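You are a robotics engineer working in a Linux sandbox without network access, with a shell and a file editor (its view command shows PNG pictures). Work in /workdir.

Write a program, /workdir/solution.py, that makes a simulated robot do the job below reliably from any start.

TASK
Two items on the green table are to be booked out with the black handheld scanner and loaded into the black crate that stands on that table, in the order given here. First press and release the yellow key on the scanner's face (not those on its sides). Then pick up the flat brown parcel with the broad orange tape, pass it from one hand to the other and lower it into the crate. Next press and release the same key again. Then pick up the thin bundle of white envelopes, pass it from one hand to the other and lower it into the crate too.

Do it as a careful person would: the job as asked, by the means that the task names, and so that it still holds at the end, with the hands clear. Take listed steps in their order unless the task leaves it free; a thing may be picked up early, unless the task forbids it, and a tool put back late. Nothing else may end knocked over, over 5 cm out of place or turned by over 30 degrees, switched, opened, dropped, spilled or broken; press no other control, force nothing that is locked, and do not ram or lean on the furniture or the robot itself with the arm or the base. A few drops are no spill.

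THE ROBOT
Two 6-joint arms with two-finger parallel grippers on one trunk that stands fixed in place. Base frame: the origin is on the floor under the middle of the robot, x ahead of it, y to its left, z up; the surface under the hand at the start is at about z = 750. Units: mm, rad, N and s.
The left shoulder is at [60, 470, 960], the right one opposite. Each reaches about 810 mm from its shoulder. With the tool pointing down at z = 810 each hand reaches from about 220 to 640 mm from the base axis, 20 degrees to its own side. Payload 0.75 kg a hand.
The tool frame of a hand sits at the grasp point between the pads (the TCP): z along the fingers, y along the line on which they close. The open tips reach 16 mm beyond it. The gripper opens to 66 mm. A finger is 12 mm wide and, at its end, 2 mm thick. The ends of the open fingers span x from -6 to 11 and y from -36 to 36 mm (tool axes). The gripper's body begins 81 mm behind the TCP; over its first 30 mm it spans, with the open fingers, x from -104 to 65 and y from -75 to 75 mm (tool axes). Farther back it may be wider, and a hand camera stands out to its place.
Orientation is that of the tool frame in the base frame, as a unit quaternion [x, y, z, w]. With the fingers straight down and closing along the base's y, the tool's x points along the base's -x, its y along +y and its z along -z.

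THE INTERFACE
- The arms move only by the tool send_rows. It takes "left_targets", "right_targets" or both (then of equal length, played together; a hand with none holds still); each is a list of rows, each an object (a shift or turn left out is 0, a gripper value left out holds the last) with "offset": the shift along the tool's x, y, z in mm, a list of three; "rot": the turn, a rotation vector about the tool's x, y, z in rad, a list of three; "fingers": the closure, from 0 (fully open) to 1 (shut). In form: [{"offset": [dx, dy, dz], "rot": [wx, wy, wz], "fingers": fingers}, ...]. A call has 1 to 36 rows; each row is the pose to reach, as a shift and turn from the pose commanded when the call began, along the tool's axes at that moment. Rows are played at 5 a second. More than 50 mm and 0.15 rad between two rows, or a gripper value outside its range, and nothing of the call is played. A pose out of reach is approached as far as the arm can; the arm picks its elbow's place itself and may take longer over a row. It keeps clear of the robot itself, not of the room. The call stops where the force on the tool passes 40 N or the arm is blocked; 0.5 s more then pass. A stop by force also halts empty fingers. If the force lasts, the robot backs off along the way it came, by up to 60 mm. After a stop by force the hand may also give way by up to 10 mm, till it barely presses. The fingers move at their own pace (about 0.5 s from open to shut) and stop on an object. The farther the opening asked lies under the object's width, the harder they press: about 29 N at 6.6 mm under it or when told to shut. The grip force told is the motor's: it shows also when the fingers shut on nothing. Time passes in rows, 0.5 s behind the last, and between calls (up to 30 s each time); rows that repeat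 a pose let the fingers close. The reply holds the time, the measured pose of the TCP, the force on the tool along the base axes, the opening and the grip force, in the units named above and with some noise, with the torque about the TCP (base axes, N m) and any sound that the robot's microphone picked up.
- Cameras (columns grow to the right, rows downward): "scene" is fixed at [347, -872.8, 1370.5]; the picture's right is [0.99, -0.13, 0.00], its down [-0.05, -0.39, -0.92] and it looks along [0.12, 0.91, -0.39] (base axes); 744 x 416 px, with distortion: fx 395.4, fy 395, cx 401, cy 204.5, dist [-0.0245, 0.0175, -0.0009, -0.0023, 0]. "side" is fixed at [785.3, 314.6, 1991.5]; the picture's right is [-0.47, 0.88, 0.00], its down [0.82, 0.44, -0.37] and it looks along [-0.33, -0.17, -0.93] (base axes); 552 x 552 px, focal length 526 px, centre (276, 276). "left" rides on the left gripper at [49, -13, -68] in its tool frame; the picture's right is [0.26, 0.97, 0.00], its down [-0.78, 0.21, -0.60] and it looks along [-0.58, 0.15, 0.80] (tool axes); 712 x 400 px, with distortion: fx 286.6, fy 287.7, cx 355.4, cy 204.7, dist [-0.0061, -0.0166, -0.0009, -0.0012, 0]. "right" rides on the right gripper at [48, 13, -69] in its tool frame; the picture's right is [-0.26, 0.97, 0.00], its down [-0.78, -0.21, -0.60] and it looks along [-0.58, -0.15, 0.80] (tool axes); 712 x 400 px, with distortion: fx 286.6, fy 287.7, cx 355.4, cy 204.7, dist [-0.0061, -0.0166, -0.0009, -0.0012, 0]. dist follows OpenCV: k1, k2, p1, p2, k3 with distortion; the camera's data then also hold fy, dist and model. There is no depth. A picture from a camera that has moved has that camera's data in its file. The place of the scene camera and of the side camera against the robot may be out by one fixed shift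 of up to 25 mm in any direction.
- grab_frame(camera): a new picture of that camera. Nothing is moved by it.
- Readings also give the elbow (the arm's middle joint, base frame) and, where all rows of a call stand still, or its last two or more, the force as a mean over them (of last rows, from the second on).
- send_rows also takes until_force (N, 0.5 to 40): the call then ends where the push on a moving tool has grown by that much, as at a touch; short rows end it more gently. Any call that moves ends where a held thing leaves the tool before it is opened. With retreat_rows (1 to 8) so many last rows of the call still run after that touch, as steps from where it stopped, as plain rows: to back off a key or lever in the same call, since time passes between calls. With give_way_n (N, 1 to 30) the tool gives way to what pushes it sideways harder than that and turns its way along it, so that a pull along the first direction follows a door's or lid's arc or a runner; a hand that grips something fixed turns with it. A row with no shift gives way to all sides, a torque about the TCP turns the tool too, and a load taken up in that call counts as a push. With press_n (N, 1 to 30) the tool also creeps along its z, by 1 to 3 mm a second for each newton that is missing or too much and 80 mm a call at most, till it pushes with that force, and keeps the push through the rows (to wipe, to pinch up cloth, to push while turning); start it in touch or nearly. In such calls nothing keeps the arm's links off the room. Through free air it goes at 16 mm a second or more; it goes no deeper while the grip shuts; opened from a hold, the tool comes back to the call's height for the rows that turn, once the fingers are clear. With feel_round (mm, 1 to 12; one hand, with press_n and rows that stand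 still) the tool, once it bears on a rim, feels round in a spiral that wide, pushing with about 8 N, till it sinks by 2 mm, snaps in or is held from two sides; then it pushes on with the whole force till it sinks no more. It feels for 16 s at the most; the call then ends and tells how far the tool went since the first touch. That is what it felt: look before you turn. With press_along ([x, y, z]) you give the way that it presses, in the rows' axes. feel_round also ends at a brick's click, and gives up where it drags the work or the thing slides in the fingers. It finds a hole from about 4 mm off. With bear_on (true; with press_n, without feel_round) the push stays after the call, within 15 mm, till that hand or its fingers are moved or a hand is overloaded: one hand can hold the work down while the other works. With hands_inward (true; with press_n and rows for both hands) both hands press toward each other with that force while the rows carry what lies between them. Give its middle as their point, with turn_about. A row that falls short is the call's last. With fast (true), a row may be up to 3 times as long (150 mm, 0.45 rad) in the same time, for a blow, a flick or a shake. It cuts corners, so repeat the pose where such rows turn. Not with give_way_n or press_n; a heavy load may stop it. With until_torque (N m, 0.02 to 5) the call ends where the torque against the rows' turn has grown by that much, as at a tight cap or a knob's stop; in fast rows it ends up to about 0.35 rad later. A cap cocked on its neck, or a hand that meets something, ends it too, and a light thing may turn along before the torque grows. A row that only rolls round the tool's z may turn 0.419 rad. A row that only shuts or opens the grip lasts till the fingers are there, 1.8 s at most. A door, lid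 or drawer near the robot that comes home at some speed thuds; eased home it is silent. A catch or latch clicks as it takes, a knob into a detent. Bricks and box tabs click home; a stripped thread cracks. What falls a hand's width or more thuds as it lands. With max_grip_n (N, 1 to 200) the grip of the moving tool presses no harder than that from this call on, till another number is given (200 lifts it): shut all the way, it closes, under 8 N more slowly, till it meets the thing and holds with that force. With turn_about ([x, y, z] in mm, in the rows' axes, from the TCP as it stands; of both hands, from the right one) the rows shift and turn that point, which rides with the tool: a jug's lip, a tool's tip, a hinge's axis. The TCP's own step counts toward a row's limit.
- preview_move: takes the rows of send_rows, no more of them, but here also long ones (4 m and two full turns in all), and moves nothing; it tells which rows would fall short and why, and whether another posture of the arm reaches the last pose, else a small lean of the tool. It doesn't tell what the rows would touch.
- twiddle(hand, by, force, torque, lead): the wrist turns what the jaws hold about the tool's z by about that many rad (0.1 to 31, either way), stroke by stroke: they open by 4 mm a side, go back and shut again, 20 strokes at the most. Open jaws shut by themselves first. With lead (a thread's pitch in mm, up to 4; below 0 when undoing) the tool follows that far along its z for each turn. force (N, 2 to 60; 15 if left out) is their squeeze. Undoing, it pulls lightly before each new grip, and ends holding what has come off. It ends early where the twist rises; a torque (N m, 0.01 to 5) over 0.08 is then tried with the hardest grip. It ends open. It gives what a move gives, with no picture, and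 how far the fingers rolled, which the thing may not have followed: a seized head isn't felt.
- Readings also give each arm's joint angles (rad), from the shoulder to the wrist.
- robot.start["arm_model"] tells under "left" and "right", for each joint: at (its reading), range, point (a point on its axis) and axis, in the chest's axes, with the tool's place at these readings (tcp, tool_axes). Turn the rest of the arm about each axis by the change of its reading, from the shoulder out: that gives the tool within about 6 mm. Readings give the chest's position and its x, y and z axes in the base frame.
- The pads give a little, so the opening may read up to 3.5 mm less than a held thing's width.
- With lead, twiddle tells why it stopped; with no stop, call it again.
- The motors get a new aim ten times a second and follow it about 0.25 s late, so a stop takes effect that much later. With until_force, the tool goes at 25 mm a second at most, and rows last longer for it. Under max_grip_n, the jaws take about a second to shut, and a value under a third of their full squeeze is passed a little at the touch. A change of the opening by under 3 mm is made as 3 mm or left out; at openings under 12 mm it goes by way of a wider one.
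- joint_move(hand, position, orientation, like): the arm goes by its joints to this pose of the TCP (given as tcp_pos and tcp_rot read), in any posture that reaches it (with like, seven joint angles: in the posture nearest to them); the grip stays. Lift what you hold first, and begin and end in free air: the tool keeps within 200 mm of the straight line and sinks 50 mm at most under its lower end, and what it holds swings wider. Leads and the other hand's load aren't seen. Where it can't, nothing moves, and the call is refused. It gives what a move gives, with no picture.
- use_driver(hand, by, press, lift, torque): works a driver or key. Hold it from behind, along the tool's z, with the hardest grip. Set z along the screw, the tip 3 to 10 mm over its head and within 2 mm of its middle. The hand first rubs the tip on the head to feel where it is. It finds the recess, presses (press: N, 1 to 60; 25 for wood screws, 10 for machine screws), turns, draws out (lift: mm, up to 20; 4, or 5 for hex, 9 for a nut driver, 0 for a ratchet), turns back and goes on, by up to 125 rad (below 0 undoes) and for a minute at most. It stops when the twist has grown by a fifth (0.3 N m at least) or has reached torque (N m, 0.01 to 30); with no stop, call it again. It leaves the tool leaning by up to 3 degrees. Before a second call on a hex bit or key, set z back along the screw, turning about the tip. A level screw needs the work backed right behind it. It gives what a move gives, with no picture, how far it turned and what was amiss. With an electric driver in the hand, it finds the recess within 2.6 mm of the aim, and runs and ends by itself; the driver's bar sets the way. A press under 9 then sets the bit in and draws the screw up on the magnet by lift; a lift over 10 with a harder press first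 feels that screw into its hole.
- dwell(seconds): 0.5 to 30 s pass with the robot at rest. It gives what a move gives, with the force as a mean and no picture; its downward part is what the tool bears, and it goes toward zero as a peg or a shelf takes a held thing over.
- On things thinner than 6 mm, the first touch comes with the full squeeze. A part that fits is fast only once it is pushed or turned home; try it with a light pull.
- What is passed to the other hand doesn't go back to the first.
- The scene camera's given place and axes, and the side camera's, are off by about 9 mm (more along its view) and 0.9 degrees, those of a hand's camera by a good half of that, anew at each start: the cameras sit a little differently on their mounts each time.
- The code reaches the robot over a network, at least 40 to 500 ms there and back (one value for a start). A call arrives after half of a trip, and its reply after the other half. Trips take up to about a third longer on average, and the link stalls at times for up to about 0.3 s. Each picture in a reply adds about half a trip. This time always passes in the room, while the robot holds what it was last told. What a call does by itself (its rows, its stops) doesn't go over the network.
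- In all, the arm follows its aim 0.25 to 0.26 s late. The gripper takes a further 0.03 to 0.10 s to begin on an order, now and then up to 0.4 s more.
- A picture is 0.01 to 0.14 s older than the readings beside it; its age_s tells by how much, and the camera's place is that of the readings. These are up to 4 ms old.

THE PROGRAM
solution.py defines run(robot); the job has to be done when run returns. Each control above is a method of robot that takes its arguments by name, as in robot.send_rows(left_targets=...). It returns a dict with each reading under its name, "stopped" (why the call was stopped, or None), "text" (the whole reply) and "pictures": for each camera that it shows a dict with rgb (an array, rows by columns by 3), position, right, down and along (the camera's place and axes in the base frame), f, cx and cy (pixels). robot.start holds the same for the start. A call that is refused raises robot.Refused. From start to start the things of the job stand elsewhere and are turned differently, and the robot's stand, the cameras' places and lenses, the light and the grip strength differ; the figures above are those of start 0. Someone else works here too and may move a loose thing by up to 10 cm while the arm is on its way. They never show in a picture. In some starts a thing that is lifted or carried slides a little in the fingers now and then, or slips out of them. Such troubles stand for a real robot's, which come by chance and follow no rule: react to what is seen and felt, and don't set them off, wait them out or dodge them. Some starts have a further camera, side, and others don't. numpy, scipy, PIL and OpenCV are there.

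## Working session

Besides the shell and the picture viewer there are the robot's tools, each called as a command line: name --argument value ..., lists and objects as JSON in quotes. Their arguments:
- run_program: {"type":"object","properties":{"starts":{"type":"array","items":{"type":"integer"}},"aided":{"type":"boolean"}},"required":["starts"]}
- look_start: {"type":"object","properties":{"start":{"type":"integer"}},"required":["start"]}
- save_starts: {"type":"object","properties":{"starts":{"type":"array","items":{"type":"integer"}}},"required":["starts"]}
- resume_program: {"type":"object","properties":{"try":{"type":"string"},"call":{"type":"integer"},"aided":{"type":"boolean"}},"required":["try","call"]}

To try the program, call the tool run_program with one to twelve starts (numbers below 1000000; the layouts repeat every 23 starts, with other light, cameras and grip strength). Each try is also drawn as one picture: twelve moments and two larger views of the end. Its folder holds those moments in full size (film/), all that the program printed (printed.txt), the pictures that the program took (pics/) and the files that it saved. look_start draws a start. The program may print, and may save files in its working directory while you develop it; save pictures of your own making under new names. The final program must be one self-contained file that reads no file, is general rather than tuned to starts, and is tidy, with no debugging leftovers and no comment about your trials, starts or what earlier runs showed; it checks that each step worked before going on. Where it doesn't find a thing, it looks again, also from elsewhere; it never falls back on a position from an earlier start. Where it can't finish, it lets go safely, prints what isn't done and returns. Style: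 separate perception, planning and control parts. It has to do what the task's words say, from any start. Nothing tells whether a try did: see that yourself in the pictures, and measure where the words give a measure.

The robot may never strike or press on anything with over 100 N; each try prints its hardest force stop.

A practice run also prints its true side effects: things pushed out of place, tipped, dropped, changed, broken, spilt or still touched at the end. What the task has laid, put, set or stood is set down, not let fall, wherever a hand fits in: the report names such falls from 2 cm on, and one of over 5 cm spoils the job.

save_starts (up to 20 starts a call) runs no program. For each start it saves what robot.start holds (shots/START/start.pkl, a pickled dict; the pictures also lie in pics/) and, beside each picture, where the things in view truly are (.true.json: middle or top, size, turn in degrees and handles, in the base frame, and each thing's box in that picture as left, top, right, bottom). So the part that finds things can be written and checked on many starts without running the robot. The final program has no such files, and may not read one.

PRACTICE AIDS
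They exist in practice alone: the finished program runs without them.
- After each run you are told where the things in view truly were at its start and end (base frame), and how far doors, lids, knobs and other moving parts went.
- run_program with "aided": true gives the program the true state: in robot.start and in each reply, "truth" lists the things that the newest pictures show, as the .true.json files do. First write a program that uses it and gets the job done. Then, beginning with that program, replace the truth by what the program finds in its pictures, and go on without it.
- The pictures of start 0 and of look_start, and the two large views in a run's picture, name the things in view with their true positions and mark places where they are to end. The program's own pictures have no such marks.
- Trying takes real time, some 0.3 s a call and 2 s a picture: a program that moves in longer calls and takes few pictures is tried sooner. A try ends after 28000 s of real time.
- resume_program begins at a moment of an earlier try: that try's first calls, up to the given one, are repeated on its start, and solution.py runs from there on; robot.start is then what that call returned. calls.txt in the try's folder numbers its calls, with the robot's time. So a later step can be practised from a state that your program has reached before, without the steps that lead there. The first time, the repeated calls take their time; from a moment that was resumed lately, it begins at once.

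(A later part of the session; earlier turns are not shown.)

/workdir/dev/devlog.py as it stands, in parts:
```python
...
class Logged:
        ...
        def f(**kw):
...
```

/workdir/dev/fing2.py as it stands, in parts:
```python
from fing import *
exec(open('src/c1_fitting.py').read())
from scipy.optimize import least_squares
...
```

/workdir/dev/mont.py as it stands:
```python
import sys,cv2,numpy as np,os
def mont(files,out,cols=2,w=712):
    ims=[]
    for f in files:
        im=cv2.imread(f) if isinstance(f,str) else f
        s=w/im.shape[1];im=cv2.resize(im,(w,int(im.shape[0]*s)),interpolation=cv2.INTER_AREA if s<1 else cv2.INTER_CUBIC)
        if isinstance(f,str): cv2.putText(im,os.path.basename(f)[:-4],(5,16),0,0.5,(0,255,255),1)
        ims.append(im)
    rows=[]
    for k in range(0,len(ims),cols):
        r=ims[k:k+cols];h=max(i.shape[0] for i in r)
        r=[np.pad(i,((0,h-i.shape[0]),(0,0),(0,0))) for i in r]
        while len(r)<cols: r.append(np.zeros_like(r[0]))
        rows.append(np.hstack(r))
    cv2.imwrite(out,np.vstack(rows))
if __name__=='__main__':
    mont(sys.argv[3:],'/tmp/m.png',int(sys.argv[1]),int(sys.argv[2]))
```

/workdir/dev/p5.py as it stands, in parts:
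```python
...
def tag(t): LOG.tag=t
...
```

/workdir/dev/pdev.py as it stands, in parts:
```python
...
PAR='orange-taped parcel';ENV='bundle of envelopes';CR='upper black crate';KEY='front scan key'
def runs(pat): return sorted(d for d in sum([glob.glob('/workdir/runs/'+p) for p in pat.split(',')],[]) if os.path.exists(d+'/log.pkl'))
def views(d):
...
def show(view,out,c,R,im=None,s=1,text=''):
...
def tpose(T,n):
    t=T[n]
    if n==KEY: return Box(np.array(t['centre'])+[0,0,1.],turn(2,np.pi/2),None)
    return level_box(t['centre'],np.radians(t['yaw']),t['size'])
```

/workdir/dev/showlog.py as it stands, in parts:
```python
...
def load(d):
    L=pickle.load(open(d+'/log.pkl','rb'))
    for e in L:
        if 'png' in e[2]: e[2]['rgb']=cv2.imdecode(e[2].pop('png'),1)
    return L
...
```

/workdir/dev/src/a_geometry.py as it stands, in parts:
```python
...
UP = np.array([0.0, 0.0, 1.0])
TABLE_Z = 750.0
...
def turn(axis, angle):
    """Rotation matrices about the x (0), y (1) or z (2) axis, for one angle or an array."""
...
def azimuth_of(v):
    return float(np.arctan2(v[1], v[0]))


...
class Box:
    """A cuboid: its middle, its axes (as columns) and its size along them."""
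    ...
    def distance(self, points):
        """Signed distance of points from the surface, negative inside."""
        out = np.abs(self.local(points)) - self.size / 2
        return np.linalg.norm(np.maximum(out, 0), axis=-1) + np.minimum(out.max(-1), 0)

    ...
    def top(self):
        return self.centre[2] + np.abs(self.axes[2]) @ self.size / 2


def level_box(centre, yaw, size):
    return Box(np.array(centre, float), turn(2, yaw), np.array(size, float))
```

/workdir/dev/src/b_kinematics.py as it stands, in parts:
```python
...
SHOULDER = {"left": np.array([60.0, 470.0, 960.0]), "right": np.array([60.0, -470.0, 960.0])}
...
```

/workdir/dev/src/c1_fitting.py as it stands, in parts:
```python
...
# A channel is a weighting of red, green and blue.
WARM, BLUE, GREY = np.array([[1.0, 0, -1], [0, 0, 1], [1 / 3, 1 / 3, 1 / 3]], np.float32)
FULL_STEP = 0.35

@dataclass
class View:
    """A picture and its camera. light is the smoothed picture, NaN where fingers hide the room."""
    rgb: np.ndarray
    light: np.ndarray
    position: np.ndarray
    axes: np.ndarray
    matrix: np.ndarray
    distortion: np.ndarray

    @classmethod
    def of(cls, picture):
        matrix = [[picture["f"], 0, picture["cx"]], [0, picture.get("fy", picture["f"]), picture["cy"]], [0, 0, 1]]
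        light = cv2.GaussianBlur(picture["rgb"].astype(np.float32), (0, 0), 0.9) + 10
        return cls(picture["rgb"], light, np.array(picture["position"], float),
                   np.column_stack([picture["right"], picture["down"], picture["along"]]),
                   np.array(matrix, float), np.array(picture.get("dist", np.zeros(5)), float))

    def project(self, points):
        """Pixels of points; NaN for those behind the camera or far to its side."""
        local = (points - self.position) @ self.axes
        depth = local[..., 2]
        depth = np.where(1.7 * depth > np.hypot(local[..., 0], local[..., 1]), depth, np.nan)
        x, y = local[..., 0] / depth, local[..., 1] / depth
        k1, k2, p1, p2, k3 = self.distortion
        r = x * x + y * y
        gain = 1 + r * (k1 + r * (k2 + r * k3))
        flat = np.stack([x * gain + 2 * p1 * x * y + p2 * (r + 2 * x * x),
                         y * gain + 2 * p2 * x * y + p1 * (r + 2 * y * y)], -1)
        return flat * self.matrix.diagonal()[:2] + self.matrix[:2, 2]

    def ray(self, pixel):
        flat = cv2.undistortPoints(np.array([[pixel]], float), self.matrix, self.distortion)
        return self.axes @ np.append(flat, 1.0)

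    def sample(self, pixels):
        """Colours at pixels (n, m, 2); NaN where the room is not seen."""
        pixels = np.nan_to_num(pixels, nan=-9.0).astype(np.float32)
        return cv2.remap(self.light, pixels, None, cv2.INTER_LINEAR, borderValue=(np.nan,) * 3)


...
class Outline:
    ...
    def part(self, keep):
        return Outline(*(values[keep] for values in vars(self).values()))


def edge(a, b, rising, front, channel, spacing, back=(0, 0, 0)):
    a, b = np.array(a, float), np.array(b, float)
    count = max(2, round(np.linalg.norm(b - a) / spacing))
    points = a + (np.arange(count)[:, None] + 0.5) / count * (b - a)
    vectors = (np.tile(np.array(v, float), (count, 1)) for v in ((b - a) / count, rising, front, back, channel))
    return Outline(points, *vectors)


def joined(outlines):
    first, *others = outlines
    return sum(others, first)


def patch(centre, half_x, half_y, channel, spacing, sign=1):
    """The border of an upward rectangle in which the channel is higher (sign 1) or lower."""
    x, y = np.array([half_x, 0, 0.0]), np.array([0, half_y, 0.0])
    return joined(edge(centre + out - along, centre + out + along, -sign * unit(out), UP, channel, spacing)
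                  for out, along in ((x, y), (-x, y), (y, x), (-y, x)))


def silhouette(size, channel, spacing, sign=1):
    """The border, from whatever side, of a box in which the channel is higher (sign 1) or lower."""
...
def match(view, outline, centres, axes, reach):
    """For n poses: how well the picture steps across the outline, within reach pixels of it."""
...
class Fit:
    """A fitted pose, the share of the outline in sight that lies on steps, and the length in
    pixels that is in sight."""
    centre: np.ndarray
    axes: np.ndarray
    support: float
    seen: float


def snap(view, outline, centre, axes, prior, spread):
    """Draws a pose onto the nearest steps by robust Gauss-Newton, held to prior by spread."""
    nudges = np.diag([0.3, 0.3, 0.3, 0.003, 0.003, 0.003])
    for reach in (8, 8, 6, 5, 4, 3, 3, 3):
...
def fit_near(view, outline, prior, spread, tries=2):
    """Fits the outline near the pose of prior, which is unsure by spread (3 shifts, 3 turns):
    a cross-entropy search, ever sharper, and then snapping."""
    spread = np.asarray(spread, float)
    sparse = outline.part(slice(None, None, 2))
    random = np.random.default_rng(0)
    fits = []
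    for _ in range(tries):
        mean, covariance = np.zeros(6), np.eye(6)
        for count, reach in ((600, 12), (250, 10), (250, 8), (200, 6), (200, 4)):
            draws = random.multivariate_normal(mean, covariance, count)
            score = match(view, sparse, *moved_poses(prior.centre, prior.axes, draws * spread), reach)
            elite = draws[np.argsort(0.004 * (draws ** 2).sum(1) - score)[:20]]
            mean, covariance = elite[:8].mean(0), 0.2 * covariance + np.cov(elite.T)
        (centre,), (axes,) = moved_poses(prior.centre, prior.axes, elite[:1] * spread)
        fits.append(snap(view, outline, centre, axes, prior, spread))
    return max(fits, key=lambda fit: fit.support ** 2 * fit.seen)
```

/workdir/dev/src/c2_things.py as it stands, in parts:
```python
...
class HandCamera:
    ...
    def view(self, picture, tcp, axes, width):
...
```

```bash
cd /workdir/dev; cat p5.py src/p5.py 2>/dev/null; cat devlog.py src/devlog.py 2>/dev/null; cat mock.py; cat pdev.py; cat showlog.py
```

```text
PAR='orange-taped parcel';ENV='bundle of envelopes';CR='upper black crate'
D=np.radians
def tag(t): LOG.tag=t
def tbox(n):
    t=LOG.truth[n];return level_box(t['centre'],D(t['yaw']),t['size'])
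def post(arm,p,R,like=None): return nearest_posture(arm.side,np.array(p,float),R,arm.q if like is None else like)
def look(rig,c,t):
    tag(t);return rig.picture(c)
def fixed(rig,t):
    for c in ('scene','side'):
        if c in rig.robot.start['pictures']: look(rig,c,t)
def go(arm,q):
    arm.follow(joint_path([arm.q,q],.08))
def hop(arm,q):
    print('hop',arm.q,q)
    try: arm.swing(q)
    except LOG.Refused:
        for x in joint_path([arm.q,q],.7): arm.swing(x)
def press(rig,mode):
    R=rig.right;H=hanging_hand()
    k=np.array(LOG.truth['front scan key']['centre'])
    R.line(k+[0,0,200],H,35);look(rig,'right','key200')
    k=np.array(LOG.truth['front scan key']['centre'])
    R.line(k+[12,0,100],H,fingers=1);look(rig,'right','key100')
    k=np.array(LOG.truth['front scan key']['centre'])
    R.line(k+[0,0,45],H,10);look(rig,'right','key45');tag('press')
    if mode==0:
        down=straight_path('right',R.q,k+[0,0,7],H,8);up=straight_path('right',down[-1],k+[0,0,60],H,30)
        R.follow(down+[down[-1]]+up)
    else:
        R.line(k+[0,0,7],H,8);R.line(k+[0,0,60],H,30)
    look(rig,'right','released')
    R.line(k+[0,0,200],H,35,fingers=0)
def handover(rig,name):
    R,L=rig.right,rig.left;half=LOG.truth[name]['size'][0]/2;RL=flat_hand(-np.pi/2,0,-1)
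    fixed(rig,'held');tag('toh')
    go(L,post(L,[340,half+130,1290],RL));look(rig,'left','h150')
    c=np.array(LOG.truth[name]['centre'])
    L.line(c+[0,half+60,15],RL);look(rig,'left','h70')
    t=LOG.truth[name];c=np.array(t['centre']);d=c-R.pose[0];e=c+unit(d)*half
    e[2]=c[2]+(t['foot_top_z'][1]-c[2]-t['size'][2]/2)*np.sign(d[2])*0.6
    L.line(e+[0,45,0],RL);look(rig,'left','h45')
    L.line(e+[0,-28,0],RL,15);look(rig,'left','h0')
    L.set_fingers(1);R.set_fingers(0)
    R.line(R.pose[0]+[0,-120,0]);look(rig,'right','gave');look(rig,'left','took')
    hop(R,post(R,[330,-330,1200],hanging_hand(),np.array([0,0,1.5,0,1.5,0])))
def put(rig,name,contents):
    L=rig.left;size=np.array(LOG.truth[name]['size']);crate=tbox(CR)
    p=plan_set_down(L.q,crate,size,30,contents,[]);print('plan',p.resting,p.touch[0],p.finish[0])
    tag('route');L.follow(joint_path(p.route[:3],.1));look(rig,'left','over');fixed(rig,'over')
    tag('route');L.follow(joint_path([L.q,p.route[3]],.06));look(rig,'left','above')
    tag('touch');L.line(p.touch[0]+[0,0,12],p.touch[1],10);L.line(p.touch[0]-[0,0,8],p.touch[1],5);look(rig,'left','touch')
    L.set_fingers(0);look(rig,'left','opened')
    tag('guide');L.line(*p.finish,step=10);look(rig,'left','finish')
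    tag('clear');L.line(*p.clear,step=10);look(rig,'left','clear')
    tag('out');out,gap=plan_route('left',[L.q,p.route[3],p.route[2]],crate_walls(crate));print('gap',gap)
    L.follow(joint_path(out,.1));look(rig,'left','loaded')
    go(L,np.array([0.45,-0.2,0.8,0,1.6,1.5]));look(rig,'left','loaded2')
    return tbox(name)
def run(robot):
    rig=Rig(robot);R,L=rig.right,rig.left;H=hanging_hand()
    tag('survey')
    L.swing(np.array([0.45,-0.2,0.8,0,1.9,0]));look(rig,'left','sl0')
    L.swing(np.array([0.45,-0.2,0.8,0,1.6,1.5]));look(rig,'left','sl1')
    L.swing(np.array([0.45,-0.2,0.8,0,1.6,2.95]));look(rig,'left','sl2')
    L.swing(np.array([0.45,-0.2,0.8,0,1.6,1.5]))
    R.swing(post(R,[330,-320,1200],H));look(rig,'right','sr1')
    R.swing(post(R,[350,-160,1150],H));look(rig,'right','sr2')
    press(rig,1)
    tag('topar');R.line([330,-300,1160],H,35);look(rig,'right','par300')
    R.swing(post(R,[330,-400,1170],flat_hand(D(80),D(35))))
    def gp():
        b=tbox(PAR);a=b.axes[:,0]*np.sign(b.axes[1,0]);return b.centre-a*(102-28),a,azimuth_of(a)
    g,a,az=gp();R.line(g-70*a+[0,0,120],flat_hand(az,D(20)));look(rig,'right','par120')
    g,a,az=gp();R.line(g-100*a+[0,0,50],flat_hand(az,0));look(rig,'right','par50')
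    g,a,az=gp();R.line(g-70*a,flat_hand(az,0));look(rig,'right','par0')
    g,a,az=gp();R.line(g,flat_hand(az,0),15);look(rig,'right','parin')
    R.set_fingers(1);tag('lift');R.line(g+[0,0,40],flat_hand(az,0),15);look(rig,'right','lift')
    tag('carry');R.line([min(g[0],360),g[1]+130,1180],flat_hand(D(90),0),35);R.line([340,-74,1230],flat_hand(D(90),0),35);look(rig,'right','carried')
    if R.width<20: fixed(rig,'lost');return
    handover(rig,PAR)
    if L.width<20: fixed(rig,'lost');return
    cont=[put(rig,PAR,[])]
    tag('back');R.swing(post(R,[350,-160,1150],H));look(rig,'right','sr3')
    press(rig,1)
    def ge():
        b=tbox(ENV);a=b.axes[:,0]*np.sign(b.axes[0,0]);return b.centre-a*(112-22),a,azimuth_of(a)
    look(rig,'right','env200');g,a,az=ge()
    tag('toenv');R.line([380,-200,1130],H,35);go(R,np.array([0.8,0,1.35,1.5,0.5,0.1]))
    hop(R,inverse('right',g-110*a+[0,0,280],flat_hand(az,D(25)),-1));look(rig,'right','env280')
    g,a,az=ge();R.line(g-90*a+[0,0,130],flat_hand(az,D(25)));look(rig,'right','env130')
    g,a,az=ge();A=flat_hand(az,D(17));R.line(g-65*A[:,2]+[0,0,5],A);look(rig,'right','env0')
    g,a,az=ge();R.line(g,A,15);look(rig,'right','envin')
    R.set_fingers(1);tag('lift');R.line(g+[-5,0,50],flat_hand(az,D(5)),15);look(rig,'right','elift')
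    tag('carry');R.line(g+[-100,-30,340],flat_hand(az,0),35)
    hop(R,inverse('right',np.array([340,-90,1230.]),flat_hand(D(90),0),1));look(rig,'right','ecarried')
    if R.width<8: fixed(rig,'lost');return
    handover(rig,ENV)
    if L.width<8: fixed(rig,'lost');return
    put(rig,ENV,cont)


# ---- development only: logging proxy ----
import pickle, time
class Logged:
    def __init__(s, robot):
        s.robot = robot; s.start = robot.start; s.Refused = robot.Refused; s.log = []; s.last = robot.start
        s.truth = {}; s.tag = 'start'; s.n = 0; s.see(robot.start)
        for c, P in robot.start['pictures'].items(): s.keep(c, P, robot.start)
    def keep(s, c, P, r):
        P = dict(P); P['png'] = cv2.imencode('.png', P.pop('rgb'))[1]
        s.log.append((s.tag, c, P, {k: v for k, v in s.last.items() if k not in ('pictures', 'truth', 'text')}, r.get('truth'), dict(s.truth)))
    def see(s, r):
        for t in r.get('truth') or []:
            o = s.truth.get(t['name'])
            if o and (np.linalg.norm(np.subtract(o['centre'], t['centre'])) > 2 or abs(o.get('yaw', 0) - t.get('yaw', 0)) > 1):
                print('      moved', t['name'][:12], o['centre'], '->', t['centre'], t.get('yaw'), t.get('tilt'), t.get('foot_top_z'))
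            s.truth[t['name']] = t
    def grab_frame(s, camera):
        s.n += 1
        r = s.robot.grab_frame(camera=camera); print(f'  [{s.n}] pic {len(s.log)} {s.tag} {camera}'); s.see(r); s.keep(camera, r['pictures'][camera], r); return r
    def __getattr__(s, name):
        def f(**kw):
            s.n += 1
            try: r = getattr(s.robot, name)(**kw)
            except s.Refused as e:
                print(f'[{s.n}] REFUSED', name, str(e)[:300]); raise
            s.last = r
            hands = [kw['hand']] if 'hand' in kw else [h for h in ('left', 'right') if h + '_targets' in kw] or ['left', 'right']
            ex = {k: str(v)[:110] for k, v in r.items() if not k.startswith(('left', 'right', 'chest', 'text', 'truth', 'pictures', 'clock', 'stopped in')) and v}
            for h in hands:
                print(f"[{s.n}] {r['clock']:.1f} {s.tag} {name[:5]} {h[0]} p={r[h+'_tcp_pos']} F={r[h+'_wrist_force']} w={r[h+'_width']}", ex or '')
            s.see(r); return r
        return f
    def save(s): pickle.dump(s.log, open('log.pkl', 'wb'))
_run = run
def run(robot):
    global LOG
    LOG = Logged(robot)
    try: _run(LOG)
    finally: LOG.save()
"""Kinematic stand-in: checks reachability and row limits offline."""
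import sys,runpy,pickle,json,glob,numpy as np
sys.path.insert(0,'/workdir/dev')
from kin import *
class Refused(Exception): pass
class Mock:
    Refused=Refused
    def __init__(s,i):
        s.start=pickle.load(open(f'/workdir/shots/{i}/start.pkl','rb'));th={}
        for f in glob.glob(f'/workdir/shots/{i}/pics/*.true.json'):
            for t in json.load(open(f))['things']: th[t['name']]=t
        s.th=th;s.start['truth']=list(th.values());s.q={h:six(s.start[h+'_joint angles']) for h in SH};s.t=0;s.w={h:66 for h in SH};s.held=None
        G=s.G={};exec(''.join(open(f'/workdir/dev/src/{n}.py').read() for n in ('a_geometry','b_kinematics','d_planning')),G);lb=G['level_box'];c=th['upper black crate']
        o=np.array(th['front scan key']['centre'])-[460,-139,770];s.worst={}
        s.obst={'crate':G['crate_walls'](lb(c['centre'],np.radians(c['yaw']),c['size'])),'big':[lb(o+[658,-388,988],-1.152,[200,190,120]),lb(o+[646,-374,839],-1.047,[150,168,178])],
          'tall':[lb(o+[842,-93,860],0,[130,130,222])],'scanner':[lb(o+[460,-80,760],0,[80,160,21])],'table':[lb([700,0,700],0,[1000,1500,100])],'upright':[lb(o+[380,-350,812],0,[85,85,125])],'heldp':[lb(o+[670,-150,795],0,[147,145,91])]}
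    def reply(s):
        r={'clock':s.t,'stopped':None,'text':'','pictures':{},'truth':list(s.th.values())}
        for h in SH:
            p,R=fk(h,s.q[h]);r[h+'_tcp_pos']=p.round(1).tolist();r[h+'_tcp_rot']=Rot.from_matrix(R).as_quat().tolist();r[h+'_joint angles']=seven(s.q[h]);r[h+'_wrist_force']=[0,0,0];r[h+'_width']=s.w[h];r[h+'_gripper_force']=0
        if s.held:
            h,n,o=s.held;p,R=fk(h,s.q[h]);s.th[n]=dict(s.th[n]);c=s.th[n]['centre']=(p+R@o).round().tolist();hh=s.th[n]['size'][2]/2;s.th[n]['foot_top_z']=[c[2]-hh,c[2]+hh];r['truth']=list(s.th.values())
        return r
    def grab_frame(s,camera): return {'pictures':{camera:s.start['pictures'][camera]},'stopped':None,'truth':list(s.th.values())}
    def dwell(s,seconds): return s.reply()
    def goto(s,h,p,R,like):
        qs=ik(h,p,R)
        if not qs: raise RuntimeError(f'unreachable {p}')
        q=min(qs,key=lambda x:np.abs(x-like).sum())
        G=s.G;qq=np.linspace(s.q[h],q,12 if np.abs(q-s.q[h]).max()>.2 else 2);load=None
        if s.held and s.held[0]==h: load=G['load_balls'](s.th[s.held[1]]['size'],28)
        for n,bs in s.obst.items():
            g=G['clearance'](h,qq,bs,load).min()
            if g<25 and g<s.worst.get((h,n),99)-4: s.worst[h,n]=g;print('CLOSE',h,n,round(g),p.round())
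        s.q[h]=q
    def joint_move(s,hand,position,orientation,like):
        s.goto(hand,np.array(position),Rot.from_quat(orientation).as_matrix(),six(like));s.t+=1.5;return s.reply()
    def send_rows(s,left_targets=None,right_targets=None,**kw):
        for h,rows in (('left',left_targets),('right',right_targets)):
            if not rows: continue
            assert len(rows)<=36,len(rows)
            p0,R0=fk(h,s.q[h])
            for r in rows:
                q0=s.q[h];s.goto(h,p0+R0@r.get('offset',[0,0,0]),R0@Rot.from_rotvec(r.get('rot',[0,0,0])).as_matrix(),q0)
                if np.abs(s.q[h]-q0).max()>0.35: print('JUMP',q0.round(2),s.q[h].round(2))
                if 'fingers' in r:
                    s.w[h]=66*(1-r['fingers']);p,R=fk(h,s.q[h])
                    if r['fingers']==1:
                        for n in ('orange-taped parcel','bundle of envelopes'):
                            if np.linalg.norm(p-s.th[n]['centre'])<110: s.held=(h,n,R.T@(s.th[n]['centre']-p));s.w[h]=s.th[n]['size'][2]
                    elif s.held and s.held[0]==h: s.held=None
            s.t+=0.5+0.2*len(rows)
        return s.reply()
if __name__=='__main__':
    import os;os.chdir('/tmp')
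    for i in sys.argv[1:]: runpy.run_path('/workdir/solution.py')['run'](Mock(int(i)))
import sys,glob,cv2,numpy as np,pickle,time,os
from showlog import load
from mont import mont
exec(''.join(open(f'/workdir/dev/src/{n}.py').read() for n in ('a_geometry','b_kinematics','c1_fitting','c2_things')))
np.set_printoptions(precision=1,suppress=True,linewidth=190)
PAR='orange-taped parcel';ENV='bundle of envelopes';CR='upper black crate';KEY='front scan key'
def runs(pat): return sorted(d for d in sum([glob.glob('/workdir/runs/'+p) for p in pat.split(',')],[]) if os.path.exists(d+'/log.pkl'))
def views(d):
    cams={h:HandCamera(h) for h in SHOULDER};L=load(d)
    for i,e in enumerate(L):
        c=e[1];r=e[3]
        if c in cams:
            q=np.delete(r[c+'_joint angles'],2);tcp=np.array(r[c+'_tcp_pos']);R=Rotation.from_quat(r[c+'_tcp_rot']).as_matrix()
            v=cams[c].view(e[2],tcp,R,r[c+'_width']);v.tcp,v.tool,v.q,v.shift=tcp,R,q,cams[c].shift
        else: v=View.of(e[2])
        v.tag,v.cam,v.truth,v.i,v.start,v.r=e[0],c,e[5],i,d.split('start')[-1],r
        yield v
def show(view,out,c,R,im=None,s=1,text=''):
    if im is None:
        im=(255*(view.rgb[:,:,::-1]/255.)**.8).astype(np.uint8);m=np.isnan(view.light[...,0]);im[m]=im[m]//2+np.array([40,0,40],np.uint8)
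        im=cv2.resize(im,None,fx=s,fy=s,interpolation=cv2.INTER_CUBIC)
        cv2.putText(im,f'{getattr(view,"start","")} #{getattr(view,"i","")} {getattr(view,"tag","")} {text}',(5,im.shape[0]-10),0,0.6*s,(0,255,255),2)
    if out is None: return im
    px,n,d,f,l=nearest_steps(view,out,c,R,3);f=np.where(l>0,f,np.nan)
    for p,nn,dd,ff in zip(px,n,d,f):
        if np.isfinite(p[0]):
            col=(255,0,0) if np.isnan(ff) else (0,255,0) if ff>.5 and abs(dd)<2 else (0,0,255)
            q=(p+.5)*s-.5;cv2.circle(im,tuple(np.round(q).astype(int)),2,col,-1)
    return im
def tpose(T,n):
    t=T[n]
    if n==KEY: return Box(np.array(t['centre'])+[0,0,1.],turn(2,np.pi/2),None)
    return level_box(t['centre'],np.radians(t['yaw']),t['size'])
import sys,pickle,cv2,glob
from mont import mont
def load(d):
    L=pickle.load(open(d+'/log.pkl','rb'))
    for e in L:
        if 'png' in e[2]: e[2]['rgb']=cv2.imdecode(e[2].pop('png'),1)
    return L
if __name__=='__main__':
    cols=int(sys.argv[2]);w=int(sys.argv[3]);sel=sys.argv[4:]
    ims=[]
    for d in sorted(sum([glob.glob('/workdir/runs/'+p) for p in sys.argv[1].split(',')],[])):
        for i,e in enumerate(load(d)):
            if not sel or e[0] in sel or str(i) in sel or e[0]+':'+e[1] in sel:
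                im=e[2]['rgb'][:,:,::-1].copy();cv2.putText(im,f'{d.split("start")[-1]} #{i} {e[0]} {e[1]}',(5,20),0,0.7,(0,255,255),2);ims.append(im)
    mont(ims,'/tmp/m.png',cols,w)
```

```bash
cd /workdir; ls runs; ls shots | head -50; ls shots/0 shots/0/pics; cat shots/0/pics/000_scene.true.json | head -c 3000; cat dev/mont.py; cat dev/err1.py dev/err2.py
```

```text
003_start0
004_start0
005_start6
006_start6
007_start6
008_start6
009_start6
010_start6
011_start6
012_start6
013_start1
013_start4
014_start1
014_start4
0
1
10
11
12
13
14
15
16
17
18
19
2
20
21
22
23
24
25
26
27
28
29
3
30
31
32
33
34
35
36
37
38
39
4
5
6
7
8
9
shots/0:
pics
start.pkl

shots/0/pics:
000_left.json
000_left.png
000_left.true.json
000_right.json
000_right.png
000_right.true.json
000_scene.json
000_scene.png
000_scene.true.json
000_side.json
000_side.png
000_side.true.json
{"time_s": 0.0, "things": [{"name": "front scan key", "centre": [460.0, -139.0, 770.0], "handles": [[460.0, -139.0, 771.0]], "moves": "slides", "axis": [0.0, 0.0, -1.0], "now": -0.0, "shut_open": [0.0, 1.0]}, {"name": "orange-taped parcel", "centre": [380.0, -350.0, 890.0], "size": [204.0, 108.0, 31.0], "yaw": -90.0, "tilt": 0, "foot_top_z": [875.0, 906.0], "box": [354, 299, 430, 404]}, {"name": "upper black crate", "centre": [646.0, 295.0, 901.0], "size": [482.0, 338.0, 302.0], "yaw": -31.0, "tilt": 0, "foot_top_z": [750.0, 1052.0], "box": [358, 135, 538, 267]}, {"name": "bundle of envelopes", "centre": [666.0, -120.0, 848.0], "size": [224.0, 114.0, 14.0], "yaw": 0.0, "tilt": 0, "foot_top_z": [841.0, 855.0], "box": [447, 266, 478, 300]}, {"name": "small upright parcel", "centre": [380.0, -350.0, 812.0], "size": [85.0, 85.0, 125.0], "yaw": -90.0, "tilt": 0, "foot_top_z": [750.0, 875.0], "box": [364, 398, 415, 426]}, {"name":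 "big parcel", "centre": [658.0, -388.0, 988.0], "size": [200.0, 190.0, 120.0], "yaw": -66.0, "tilt": 0, "foot_top_z": [928.0, 1048.0], "box": [472, 229, 666, 395]}]}import sys,cv2,numpy as np,os
def mont(files,out,cols=2,w=712):
    ims=[]
    for f in files:
        im=cv2.imread(f) if isinstance(f,str) else f
        s=w/im.shape[1];im=cv2.resize(im,(w,int(im.shape[0]*s)),interpolation=cv2.INTER_AREA if s<1 else cv2.INTER_CUBIC)
        if isinstance(f,str): cv2.putText(im,os.path.basename(f)[:-4],(5,16),0,0.5,(0,255,255),1)
        ims.append(im)
    rows=[]
    for k in range(0,len(ims),cols):
        r=ims[k:k+cols];h=max(i.shape[0] for i in r)
        r=[np.pad(i,((0,h-i.shape[0]),(0,0),(0,0))) for i in r]
        while len(r)<cols: r.append(np.zeros_like(r[0]))
        rows.append(np.hstack(r))
    cv2.imwrite(out,np.vstack(rows))
if __name__=='__main__':
    mont(sys.argv[3:],'/tmp/m.png',int(sys.argv[1]),int(sys.argv[2]))
from pdev import *
ims=[]
for d in runs(sys.argv[1]):
    for v in views(d):
        if v.cam not in SHOULDER: continue
        for n,th,tags in ((KEY,SCANNER,('sr1','sr2','key200','key100','key45','released')),(PAR,PARCEL,('start','sr1','sr2','par300','par120','par50','par0')),(ENV,BUNDLE,('sr2','key200','sl2'))):
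            if v.tag in tags and (v.cam=='right' or v.tag=='sl2'):
                p=tpose(v.truth,n);t0=time.time();f=fit_near(v,th.outline,p,[12,12,12,.05,.05,.05])
                E=p.axes@f.axes.T;tcp=p.centre+E@(v.tcp-f.centre)
                print(v.start,v.tag.ljust(8),n[:5],f'sup {f.support:.2f} n {f.seen:4.0f} rot',np.degrees(to_rotvec(E)),'tcp',tcp-v.tcp,'shift',v.shift,f'{time.time()-t0:.2f}')
                ims.append(show(v,th.outline,f.centre,f.axes))
mont(ims[:16],'/tmp/m.png',4,500)
from pdev import *
ims=[]
for d in runs(sys.argv[1]):
    for v in views(d):
        if v.tag in ('h150','h70','h45','gave','carried','lift','parin'):
            t=v.truth[PAR];p=tpose(v.truth,PAR)
            if t['centre'][2]<850: continue
            f=fit_near(v,PARCEL.outline,p,[12,12,12,.06,.06,.06],3)
            E=f.axes@p.axes.T
            print(v.start,v.tag.ljust(8),f'sup {f.support:.2f} n {f.seen:4.0f} apparent rot',np.degrees(to_rotvec(E)),'apparent-true',f.centre-p.centre,'ends',f.centre+f.axes@[-102,0,0],t['tilt'],t['foot_top_z'],'shift',v.shift)
            ims.append(show(v,PARCEL.outline,f.centre,f.axes))
mont(ims[:20],'/tmp/m.png',4,500)
```

View /workdir/start0/pics/000_scene.png

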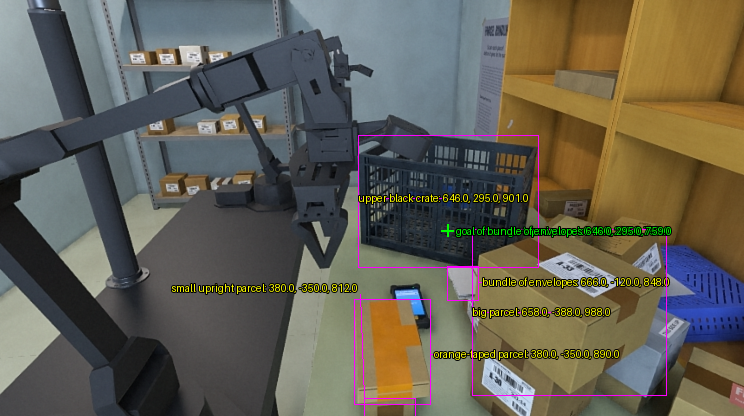

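View /workdir/start0/pics/000_side.png

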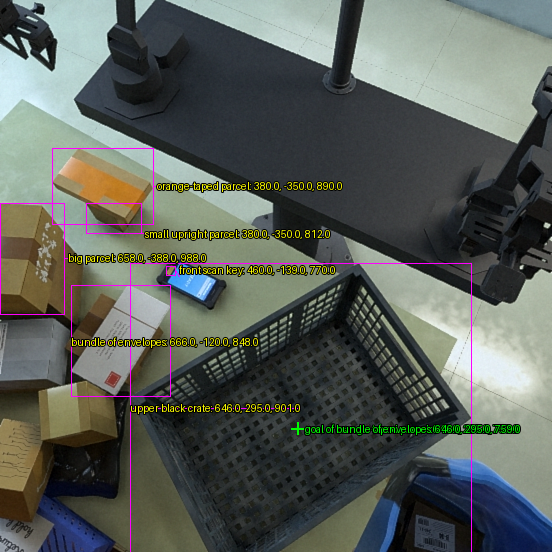

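```bash
cd /workdir/dev; python showlog.py '013_start1,014_start4' 4 480 start:right sr1 sr2 key200 key45 released sl0 sl2; python - <<'E'
from showlog import load
for d in ('013_start1','014_start4'):
    print([(i,e[0],e[1]) for i,e in enumerate(load('/workdir/runs/'+d))])
E
```

```text
[(0, 'start', 'scene'), (1, 'start', 'right'), (2, 'start', 'left'), (3, 'start', 'side'), (4, 'sl0', 'left'), (5, 'sl1', 'left'), (6, 'sl2', 'left'), (7, 'sr1', 'right'), (8, 'sr2', 'right'), (9, 'key200', 'right'), (10, 'key100', 'right'), (11, 'key45', 'right'), (12, 'released', 'right'), (13, 'par300', 'right'), (14, 'par120', 'right'), (15, 'par50', 'right'), (16, 'par0', 'right'), (17, 'parin', 'right'), (18, 'lift', 'right'), (19, 'carried', 'right'), (20, 'held', 'scene'), (21, 'held', 'side')]
[(0, 'start', 'scene'), (1, 'start', 'right'), (2, 'start', 'left'), (3, 'start', 'side'), (4, 'sl0', 'left'), (5, 'sl1', 'left'), (6, 'sl2', 'left'), (7, 'sr1', 'right'), (8, 'sr2', 'right'), (9, 'key200', 'right'), (10, 'key100', 'right'), (11, 'key45', 'right'), (12, 'released', 'right'), (13, 'par300', 'right'), (14, 'par120', 'right'), (15, 'par50', 'right'), (16, 'par0', 'right'), (17, 'parin', 'right'), (18, 'lift', 'right'), (19, 'carried', 'right'), (20, 'held', 'scene'), (21, 'held', 'side'), (22, 'h150', 'left'), (23, 'h70', 'left'), (24, 'h45', 'left'), (25, 'h0', 'left'), (26, 'gave', 'right'), (27, 'took', 'left'), (28, 'lost', 'scene'), (29, 'lost', 'side')]
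```

View /tmp/m.png

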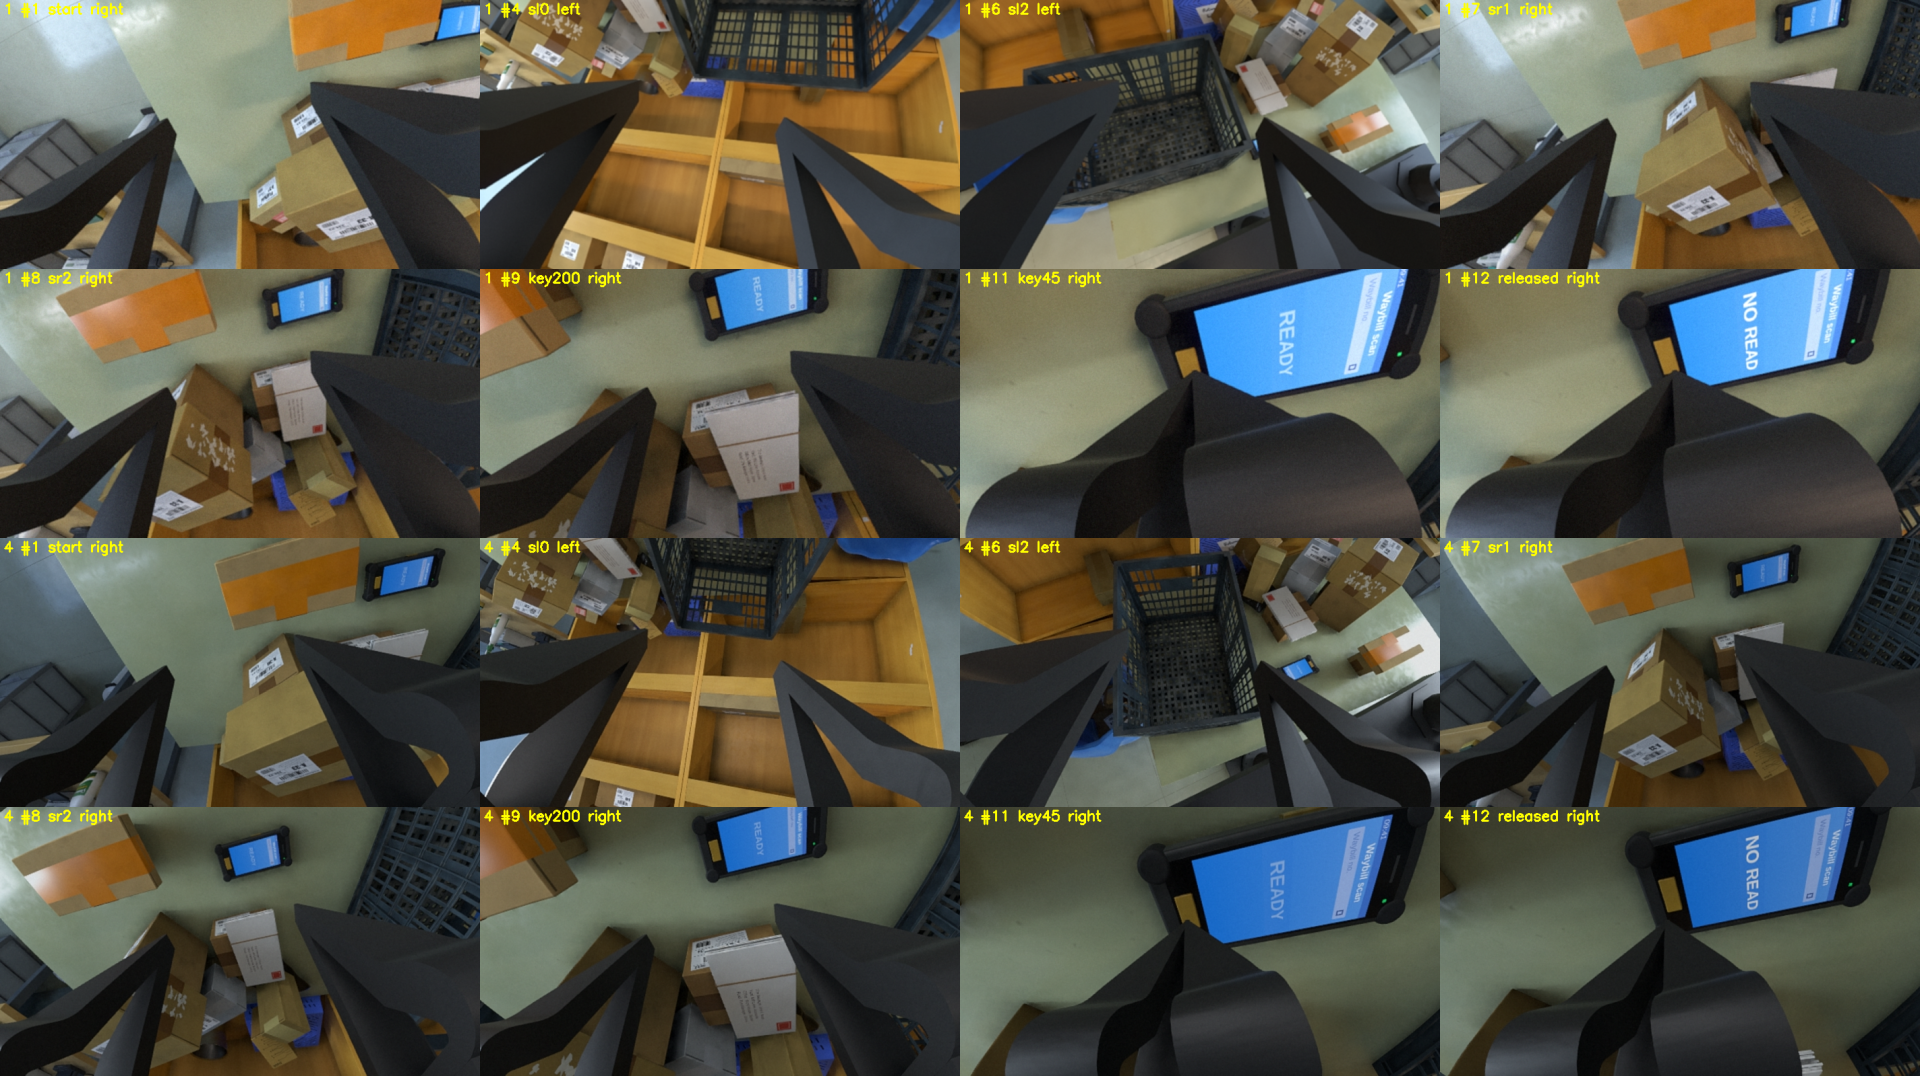

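```bash
cd /workdir/dev; python - <<'E'
import re
s=open('src/c2_things.py').read()
a=s.index('@dataclass\nclass Thing')
s=s[:a]+'''@dataclass
class Thing:
    """A thing's looks: x runs along its length and z out of its upper face.

    Its mark is the spot where a channel stands out, with that spot's radius and how far along x
    and y its middle may seem to lie from there."""
    name: str
    size: np.ndarray
    outline: Outline
    mark: np.ndarray
    mark_channel: np.ndarray
    mark_radius: float
    mark_play: tuple


def parcel_model():
    size, tape = np.array([204.0, 108.0, 31.0]), 26.0
    x, _, z = size / 2
    edges = [silhouette(size, WARM, 7)]
    for end in (1, -1):
        for y in (tape, -tape):
            inward = (0, -np.sign(y), 0)
            edges.append(edge((end * tape, y, z), (end * x, y, z), inward, UP, WARM, 5))
            edges.append(edge((end * x, y, z), (end * x, y, -z), inward, (end, 0, 0), WARM, 4))
    return Thing("the parcel", size, joined(edges), z * UP, WARM, 45.0, (40, 10))


def bundle_model():
    size = np.array([221.0, 111.0, 14.0])
    stamp = np.array([87.5, 32.5, 7.0])
    outline = silhouette(size, BLUE, 7) + patch(stamp, 13, 12.5, WARM, 4)
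    return Thing("the envelopes", size, outline, stamp, ROSY, 13.0, (2, 2))


def scanner_model():
    """Its origin is the middle of the yellow key's top."""
    screen = np.array([62.0, 0.0, -1.2])
    outline = patch(screen, 52, 30, WARM, 5, sign=-1) + patch(np.zeros(3), 6, 12, WARM, 3)
    return Thing("the scanner", np.array([160.0, 80.0, 21.0]), outline, screen, -WARM, 35.0, (15, 5))


PARCEL, BUNDLE, SCANNER = parcel_model(), bundle_model(), scanner_model()
WORK_ZONE = level_box((520, -150, TABLE_Z + 85), 0.0, (720, 900, 190))


def mark_rays(view, thing, count=5):
    """The rays to those spots over the table that look most like the thing's mark."""
    colour = view.light @ thing.mark_channel / view.light.mean(-1)
    known = np.isfinite(colour).astype(np.float32)
    colour = np.nan_to_num(colour)

    def blurred(sigma):
        return cv2.GaussianBlur(colour, (0, 0), sigma) / (cv2.GaussianBlur(known, (0, 0), sigma) + 1e-3)

    sigma = 0.5 * thing.mark_radius * view.matrix[0, 0] / (view.position[2] - TABLE_Z)
    contrast = (blurred(sigma) - blurred(3 * sigma)) * known
    window = np.ones((2 * int(sigma) + 1,) * 2, np.uint8)
    rows, columns = np.nonzero((contrast == cv2.dilate(contrast, window)) & (contrast > 0.02))
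    rays = (view.ray((columns[k], rows[k])) for k in np.argsort(-contrast[rows, columns]))
    return [ray for ray in rays
            if ray[2] < 0 and WORK_ZONE.distance(view.point_at(ray, WORK_ZONE.centre[2])) < 0][:count]


def search(view, thing):
    """The best fit of a thing that lies face up anywhere in the work zone, or None."""
    random = np.random.default_rng(0)
    sparse = thing.outline.part(slice(None, None, 2))
    guesses = []
    for ray in mark_rays(view, thing):
        count = 3000
        heights = WORK_ZONE.centre[2] + WORK_ZONE.size[2] * random.uniform(-0.5, 0.5, (count, 1))
        axes = turn(2, random.uniform(0, 2 * np.pi, count))
        marks = thing.mark + random.standard_normal((count, 3)) * [*thing.mark_play, 0]
        centres = view.point_at(ray, heights) - (axes @ marks[..., None])[..., 0]
        score = match(view, sparse, centres, axes, 6)
        guesses += [(score[k], Box(centres[k], axes[k], thing.size)) for k in np.argsort(-score)[:2]]
    fits = [fit_near(view, thing.outline, guess, [10, 10, 15, 0.04, 0.04, 0.08], tries=1)
            for _, guess in sorted(guesses, key=lambda guess: -guess[0])[:5]]
    return max(fits, key=Fit.merit, default=None)


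'''
open('src/c2_things.py','w').write(s)
s=open('src/c1_fitting.py').read()
s=s.replace("WARM, BLUE, GREY = np.array([[1.0, 0, -1], [0, 0, 1], [1 / 3, 1 / 3, 1 / 3]], np.float32)","WARM, ROSY, BLUE, GREY = np.array([[1, 0, -1], [1, -1.5, 0.5], [0, 0, 1], [1 / 3] * 3], np.float32)")
s=s.replace('''    def sample(self, pixels):''','''    def point_at(self, ray, height):
        return self.position + ray * (height - self.position[2]) / ray[2]

    def sample(self, pixels):''')
s=s.replace('''    seen: float

''','''    seen: float

    def merit(self):
        return self.support ** 3 * np.sqrt(self.seen)

''')
s=s.replace("max(fits, key=lambda fit: fit.support ** 2 * fit.seen)","max(fits, key=Fit.merit)")
open('src/c1_fitting.py','w').write(s)
E
cat > ts.py <<'E'
from pdev import *
ims=[]
for d in runs(sys.argv[1]):
    for v in views(d):
        if v.tag not in sys.argv[2].split(',') or v.cam not in SHOULDER: continue
        im=show(v,None,None,None)
        for n,th in ((KEY,SCANNER),(PAR,PARCEL),(ENV,BUNDLE)):
            t0=time.time();f=search(v,th);p=tpose(v.truth,n)
            if f is None: print(v.start,v.tag,v.cam,n[:5],None);continue
            print(v.start,v.tag.ljust(8),v.cam,n[:5],f'sup {f.support:.2f} n {f.seen:4.0f} off',f.centre-p.centre,'yaw',round(np.degrees(azimuth_of(f.axes[:,0])-p.yaw)),f'{time.time()-t0:.2f}')
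            show(v,th.outline,f.centre,f.axes,im)
        ims.append(im)
mont(ims[:16],'/tmp/m.png',3,640)
E
python ts.py '014_*' start,sr1,sr2,key200,sl2
```

```text
1 start    right front sup 0.99 n  175 off [-20.8 104.   42.7] yaw -180 0.73
1 start    right orang sup 0.93 n  640 off [-6.6 11.   2.7] yaw 0 3.19
1 start    right bundl sup 0.44 n  282 off [-294.3  -45.5   63. ] yaw -93 1.64
1 start    left front sup 0.78 n  105 off [23.4 50.2 -9.9] yaw 86 0.36
1 start    left orang sup 0.35 n  319 off [289.7 649.    2.6] yaw 176 1.71
1 start    left bundl sup 0.54 n  231 off [-339.   165.4   41.8] yaw 22 1.66
1 sl2      left front sup 0.47 n  139 off [ 393.6 -174.4  153.2] yaw -242 0.33
1 sl2      left orang sup 0.48 n  301 off [206.2 338.9 -49.1] yaw 84 1.91
1 sl2      left bundl sup 0.99 n  260 off [-27.7  10.   -4.7] yaw -1 1.62
1 sr1      right front sup 0.91 n  247 off [-19.3 -13.1  22.2] yaw 0 0.35
1 sr1      right orang sup 0.94 n  548 off [-9.4 -1.6 -3.1] yaw 180 1.89
1 sr1      right bundl sup 0.28 n  307 off [-263.9   -7.8  -86.5] yaw -105 1.62
1 sr2      right front sup 0.93 n  323 off [-15.  -13.7  17.8] yaw 0 0.37
1 sr2      right orang sup 0.89 n  791 off [ -5.8 -10.5  -2. ] yaw 180 1.98
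1 sr2      right bundl sup 0.95 n  313 off [ -9.1  -7.8 -10.3] yaw 1 1.66
1 key200   right front sup 0.58 n  436 off [-5.6 89.8 12.3] yaw -180 0.38
1 key200   right orang sup 0.55 n  409 off [ -88.2  -46.8 -161. ] yaw 90 2.04
1 key200   right bundl sup 0.88 n  576 off [-0.9 -8.  -7.7] yaw 0 1.75
4 start    right front sup 0.97 n  301 off [-11.   -6.8  19.6] yaw -1 0.36
4 start    right orang sup 0.97 n  791 off [-3.   5.3 -1.8] yaw 179 2.05
4 start    right bundl sup 0.53 n  318 off [-313.4    5.8  -57.9] yaw -91 1.72
4 start    left front sup 0.49 n   77 off [434.1 391.  -26.8] yaw -27 0.37
4 start    left orang sup 0.16 n  629 off [106.9 550.3 -72.8] yaw -10 1.75
4 start    left bundl sup 0.37 n  371 off [-223.3  271.1  -52.5] yaw -99 1.72
4 sl2      left front sup 0.99 n  108 off [-28.9  55.6 110.7] yaw 0 0.35
4 sl2      left orang sup 0.37 n  314 off [ -12.3 -104.  -126.9] yaw 4 1.92
4 sl2      left bundl sup 0.98 n  284 off [-23.  -12.9   9.8] yaw 2 1.66
4 sr1      right front sup 0.94 n  284 off [-16.7  -9.4  18.9] yaw -1 0.38
4 sr1      right orang sup 0.98 n  715 off [-8.  -2.2 -4.8] yaw -1 2.02
4 sr1      right bundl sup 0.28 n  391 off [-282.9  -48.1  -10.2] yaw -101 1.78
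4 sr2      right front sup 0.94 n  296 off [-15.9  -8.2  16.7] yaw -1 0.36
4 sr2      right orang sup 0.88 n  845 off [-8.7 -7.1  1.3] yaw 180 1.96
4 sr2      right bundl sup 0.96 n  394 off [ -9.5  -7.6 -10. ] yaw 0 1.80
4 key200   right front sup 0.86 n   84 off [289.3 111.6 152.7] yaw -259 0.42
4 key200   right orang sup 0.45 n  420 off [ 253.6   10.7 -109.9] yaw 118 2.03
4 key200   right bundl sup 0.83 n  495 off [-13.5  -7.   -7. ] yaw 0 1.67
```

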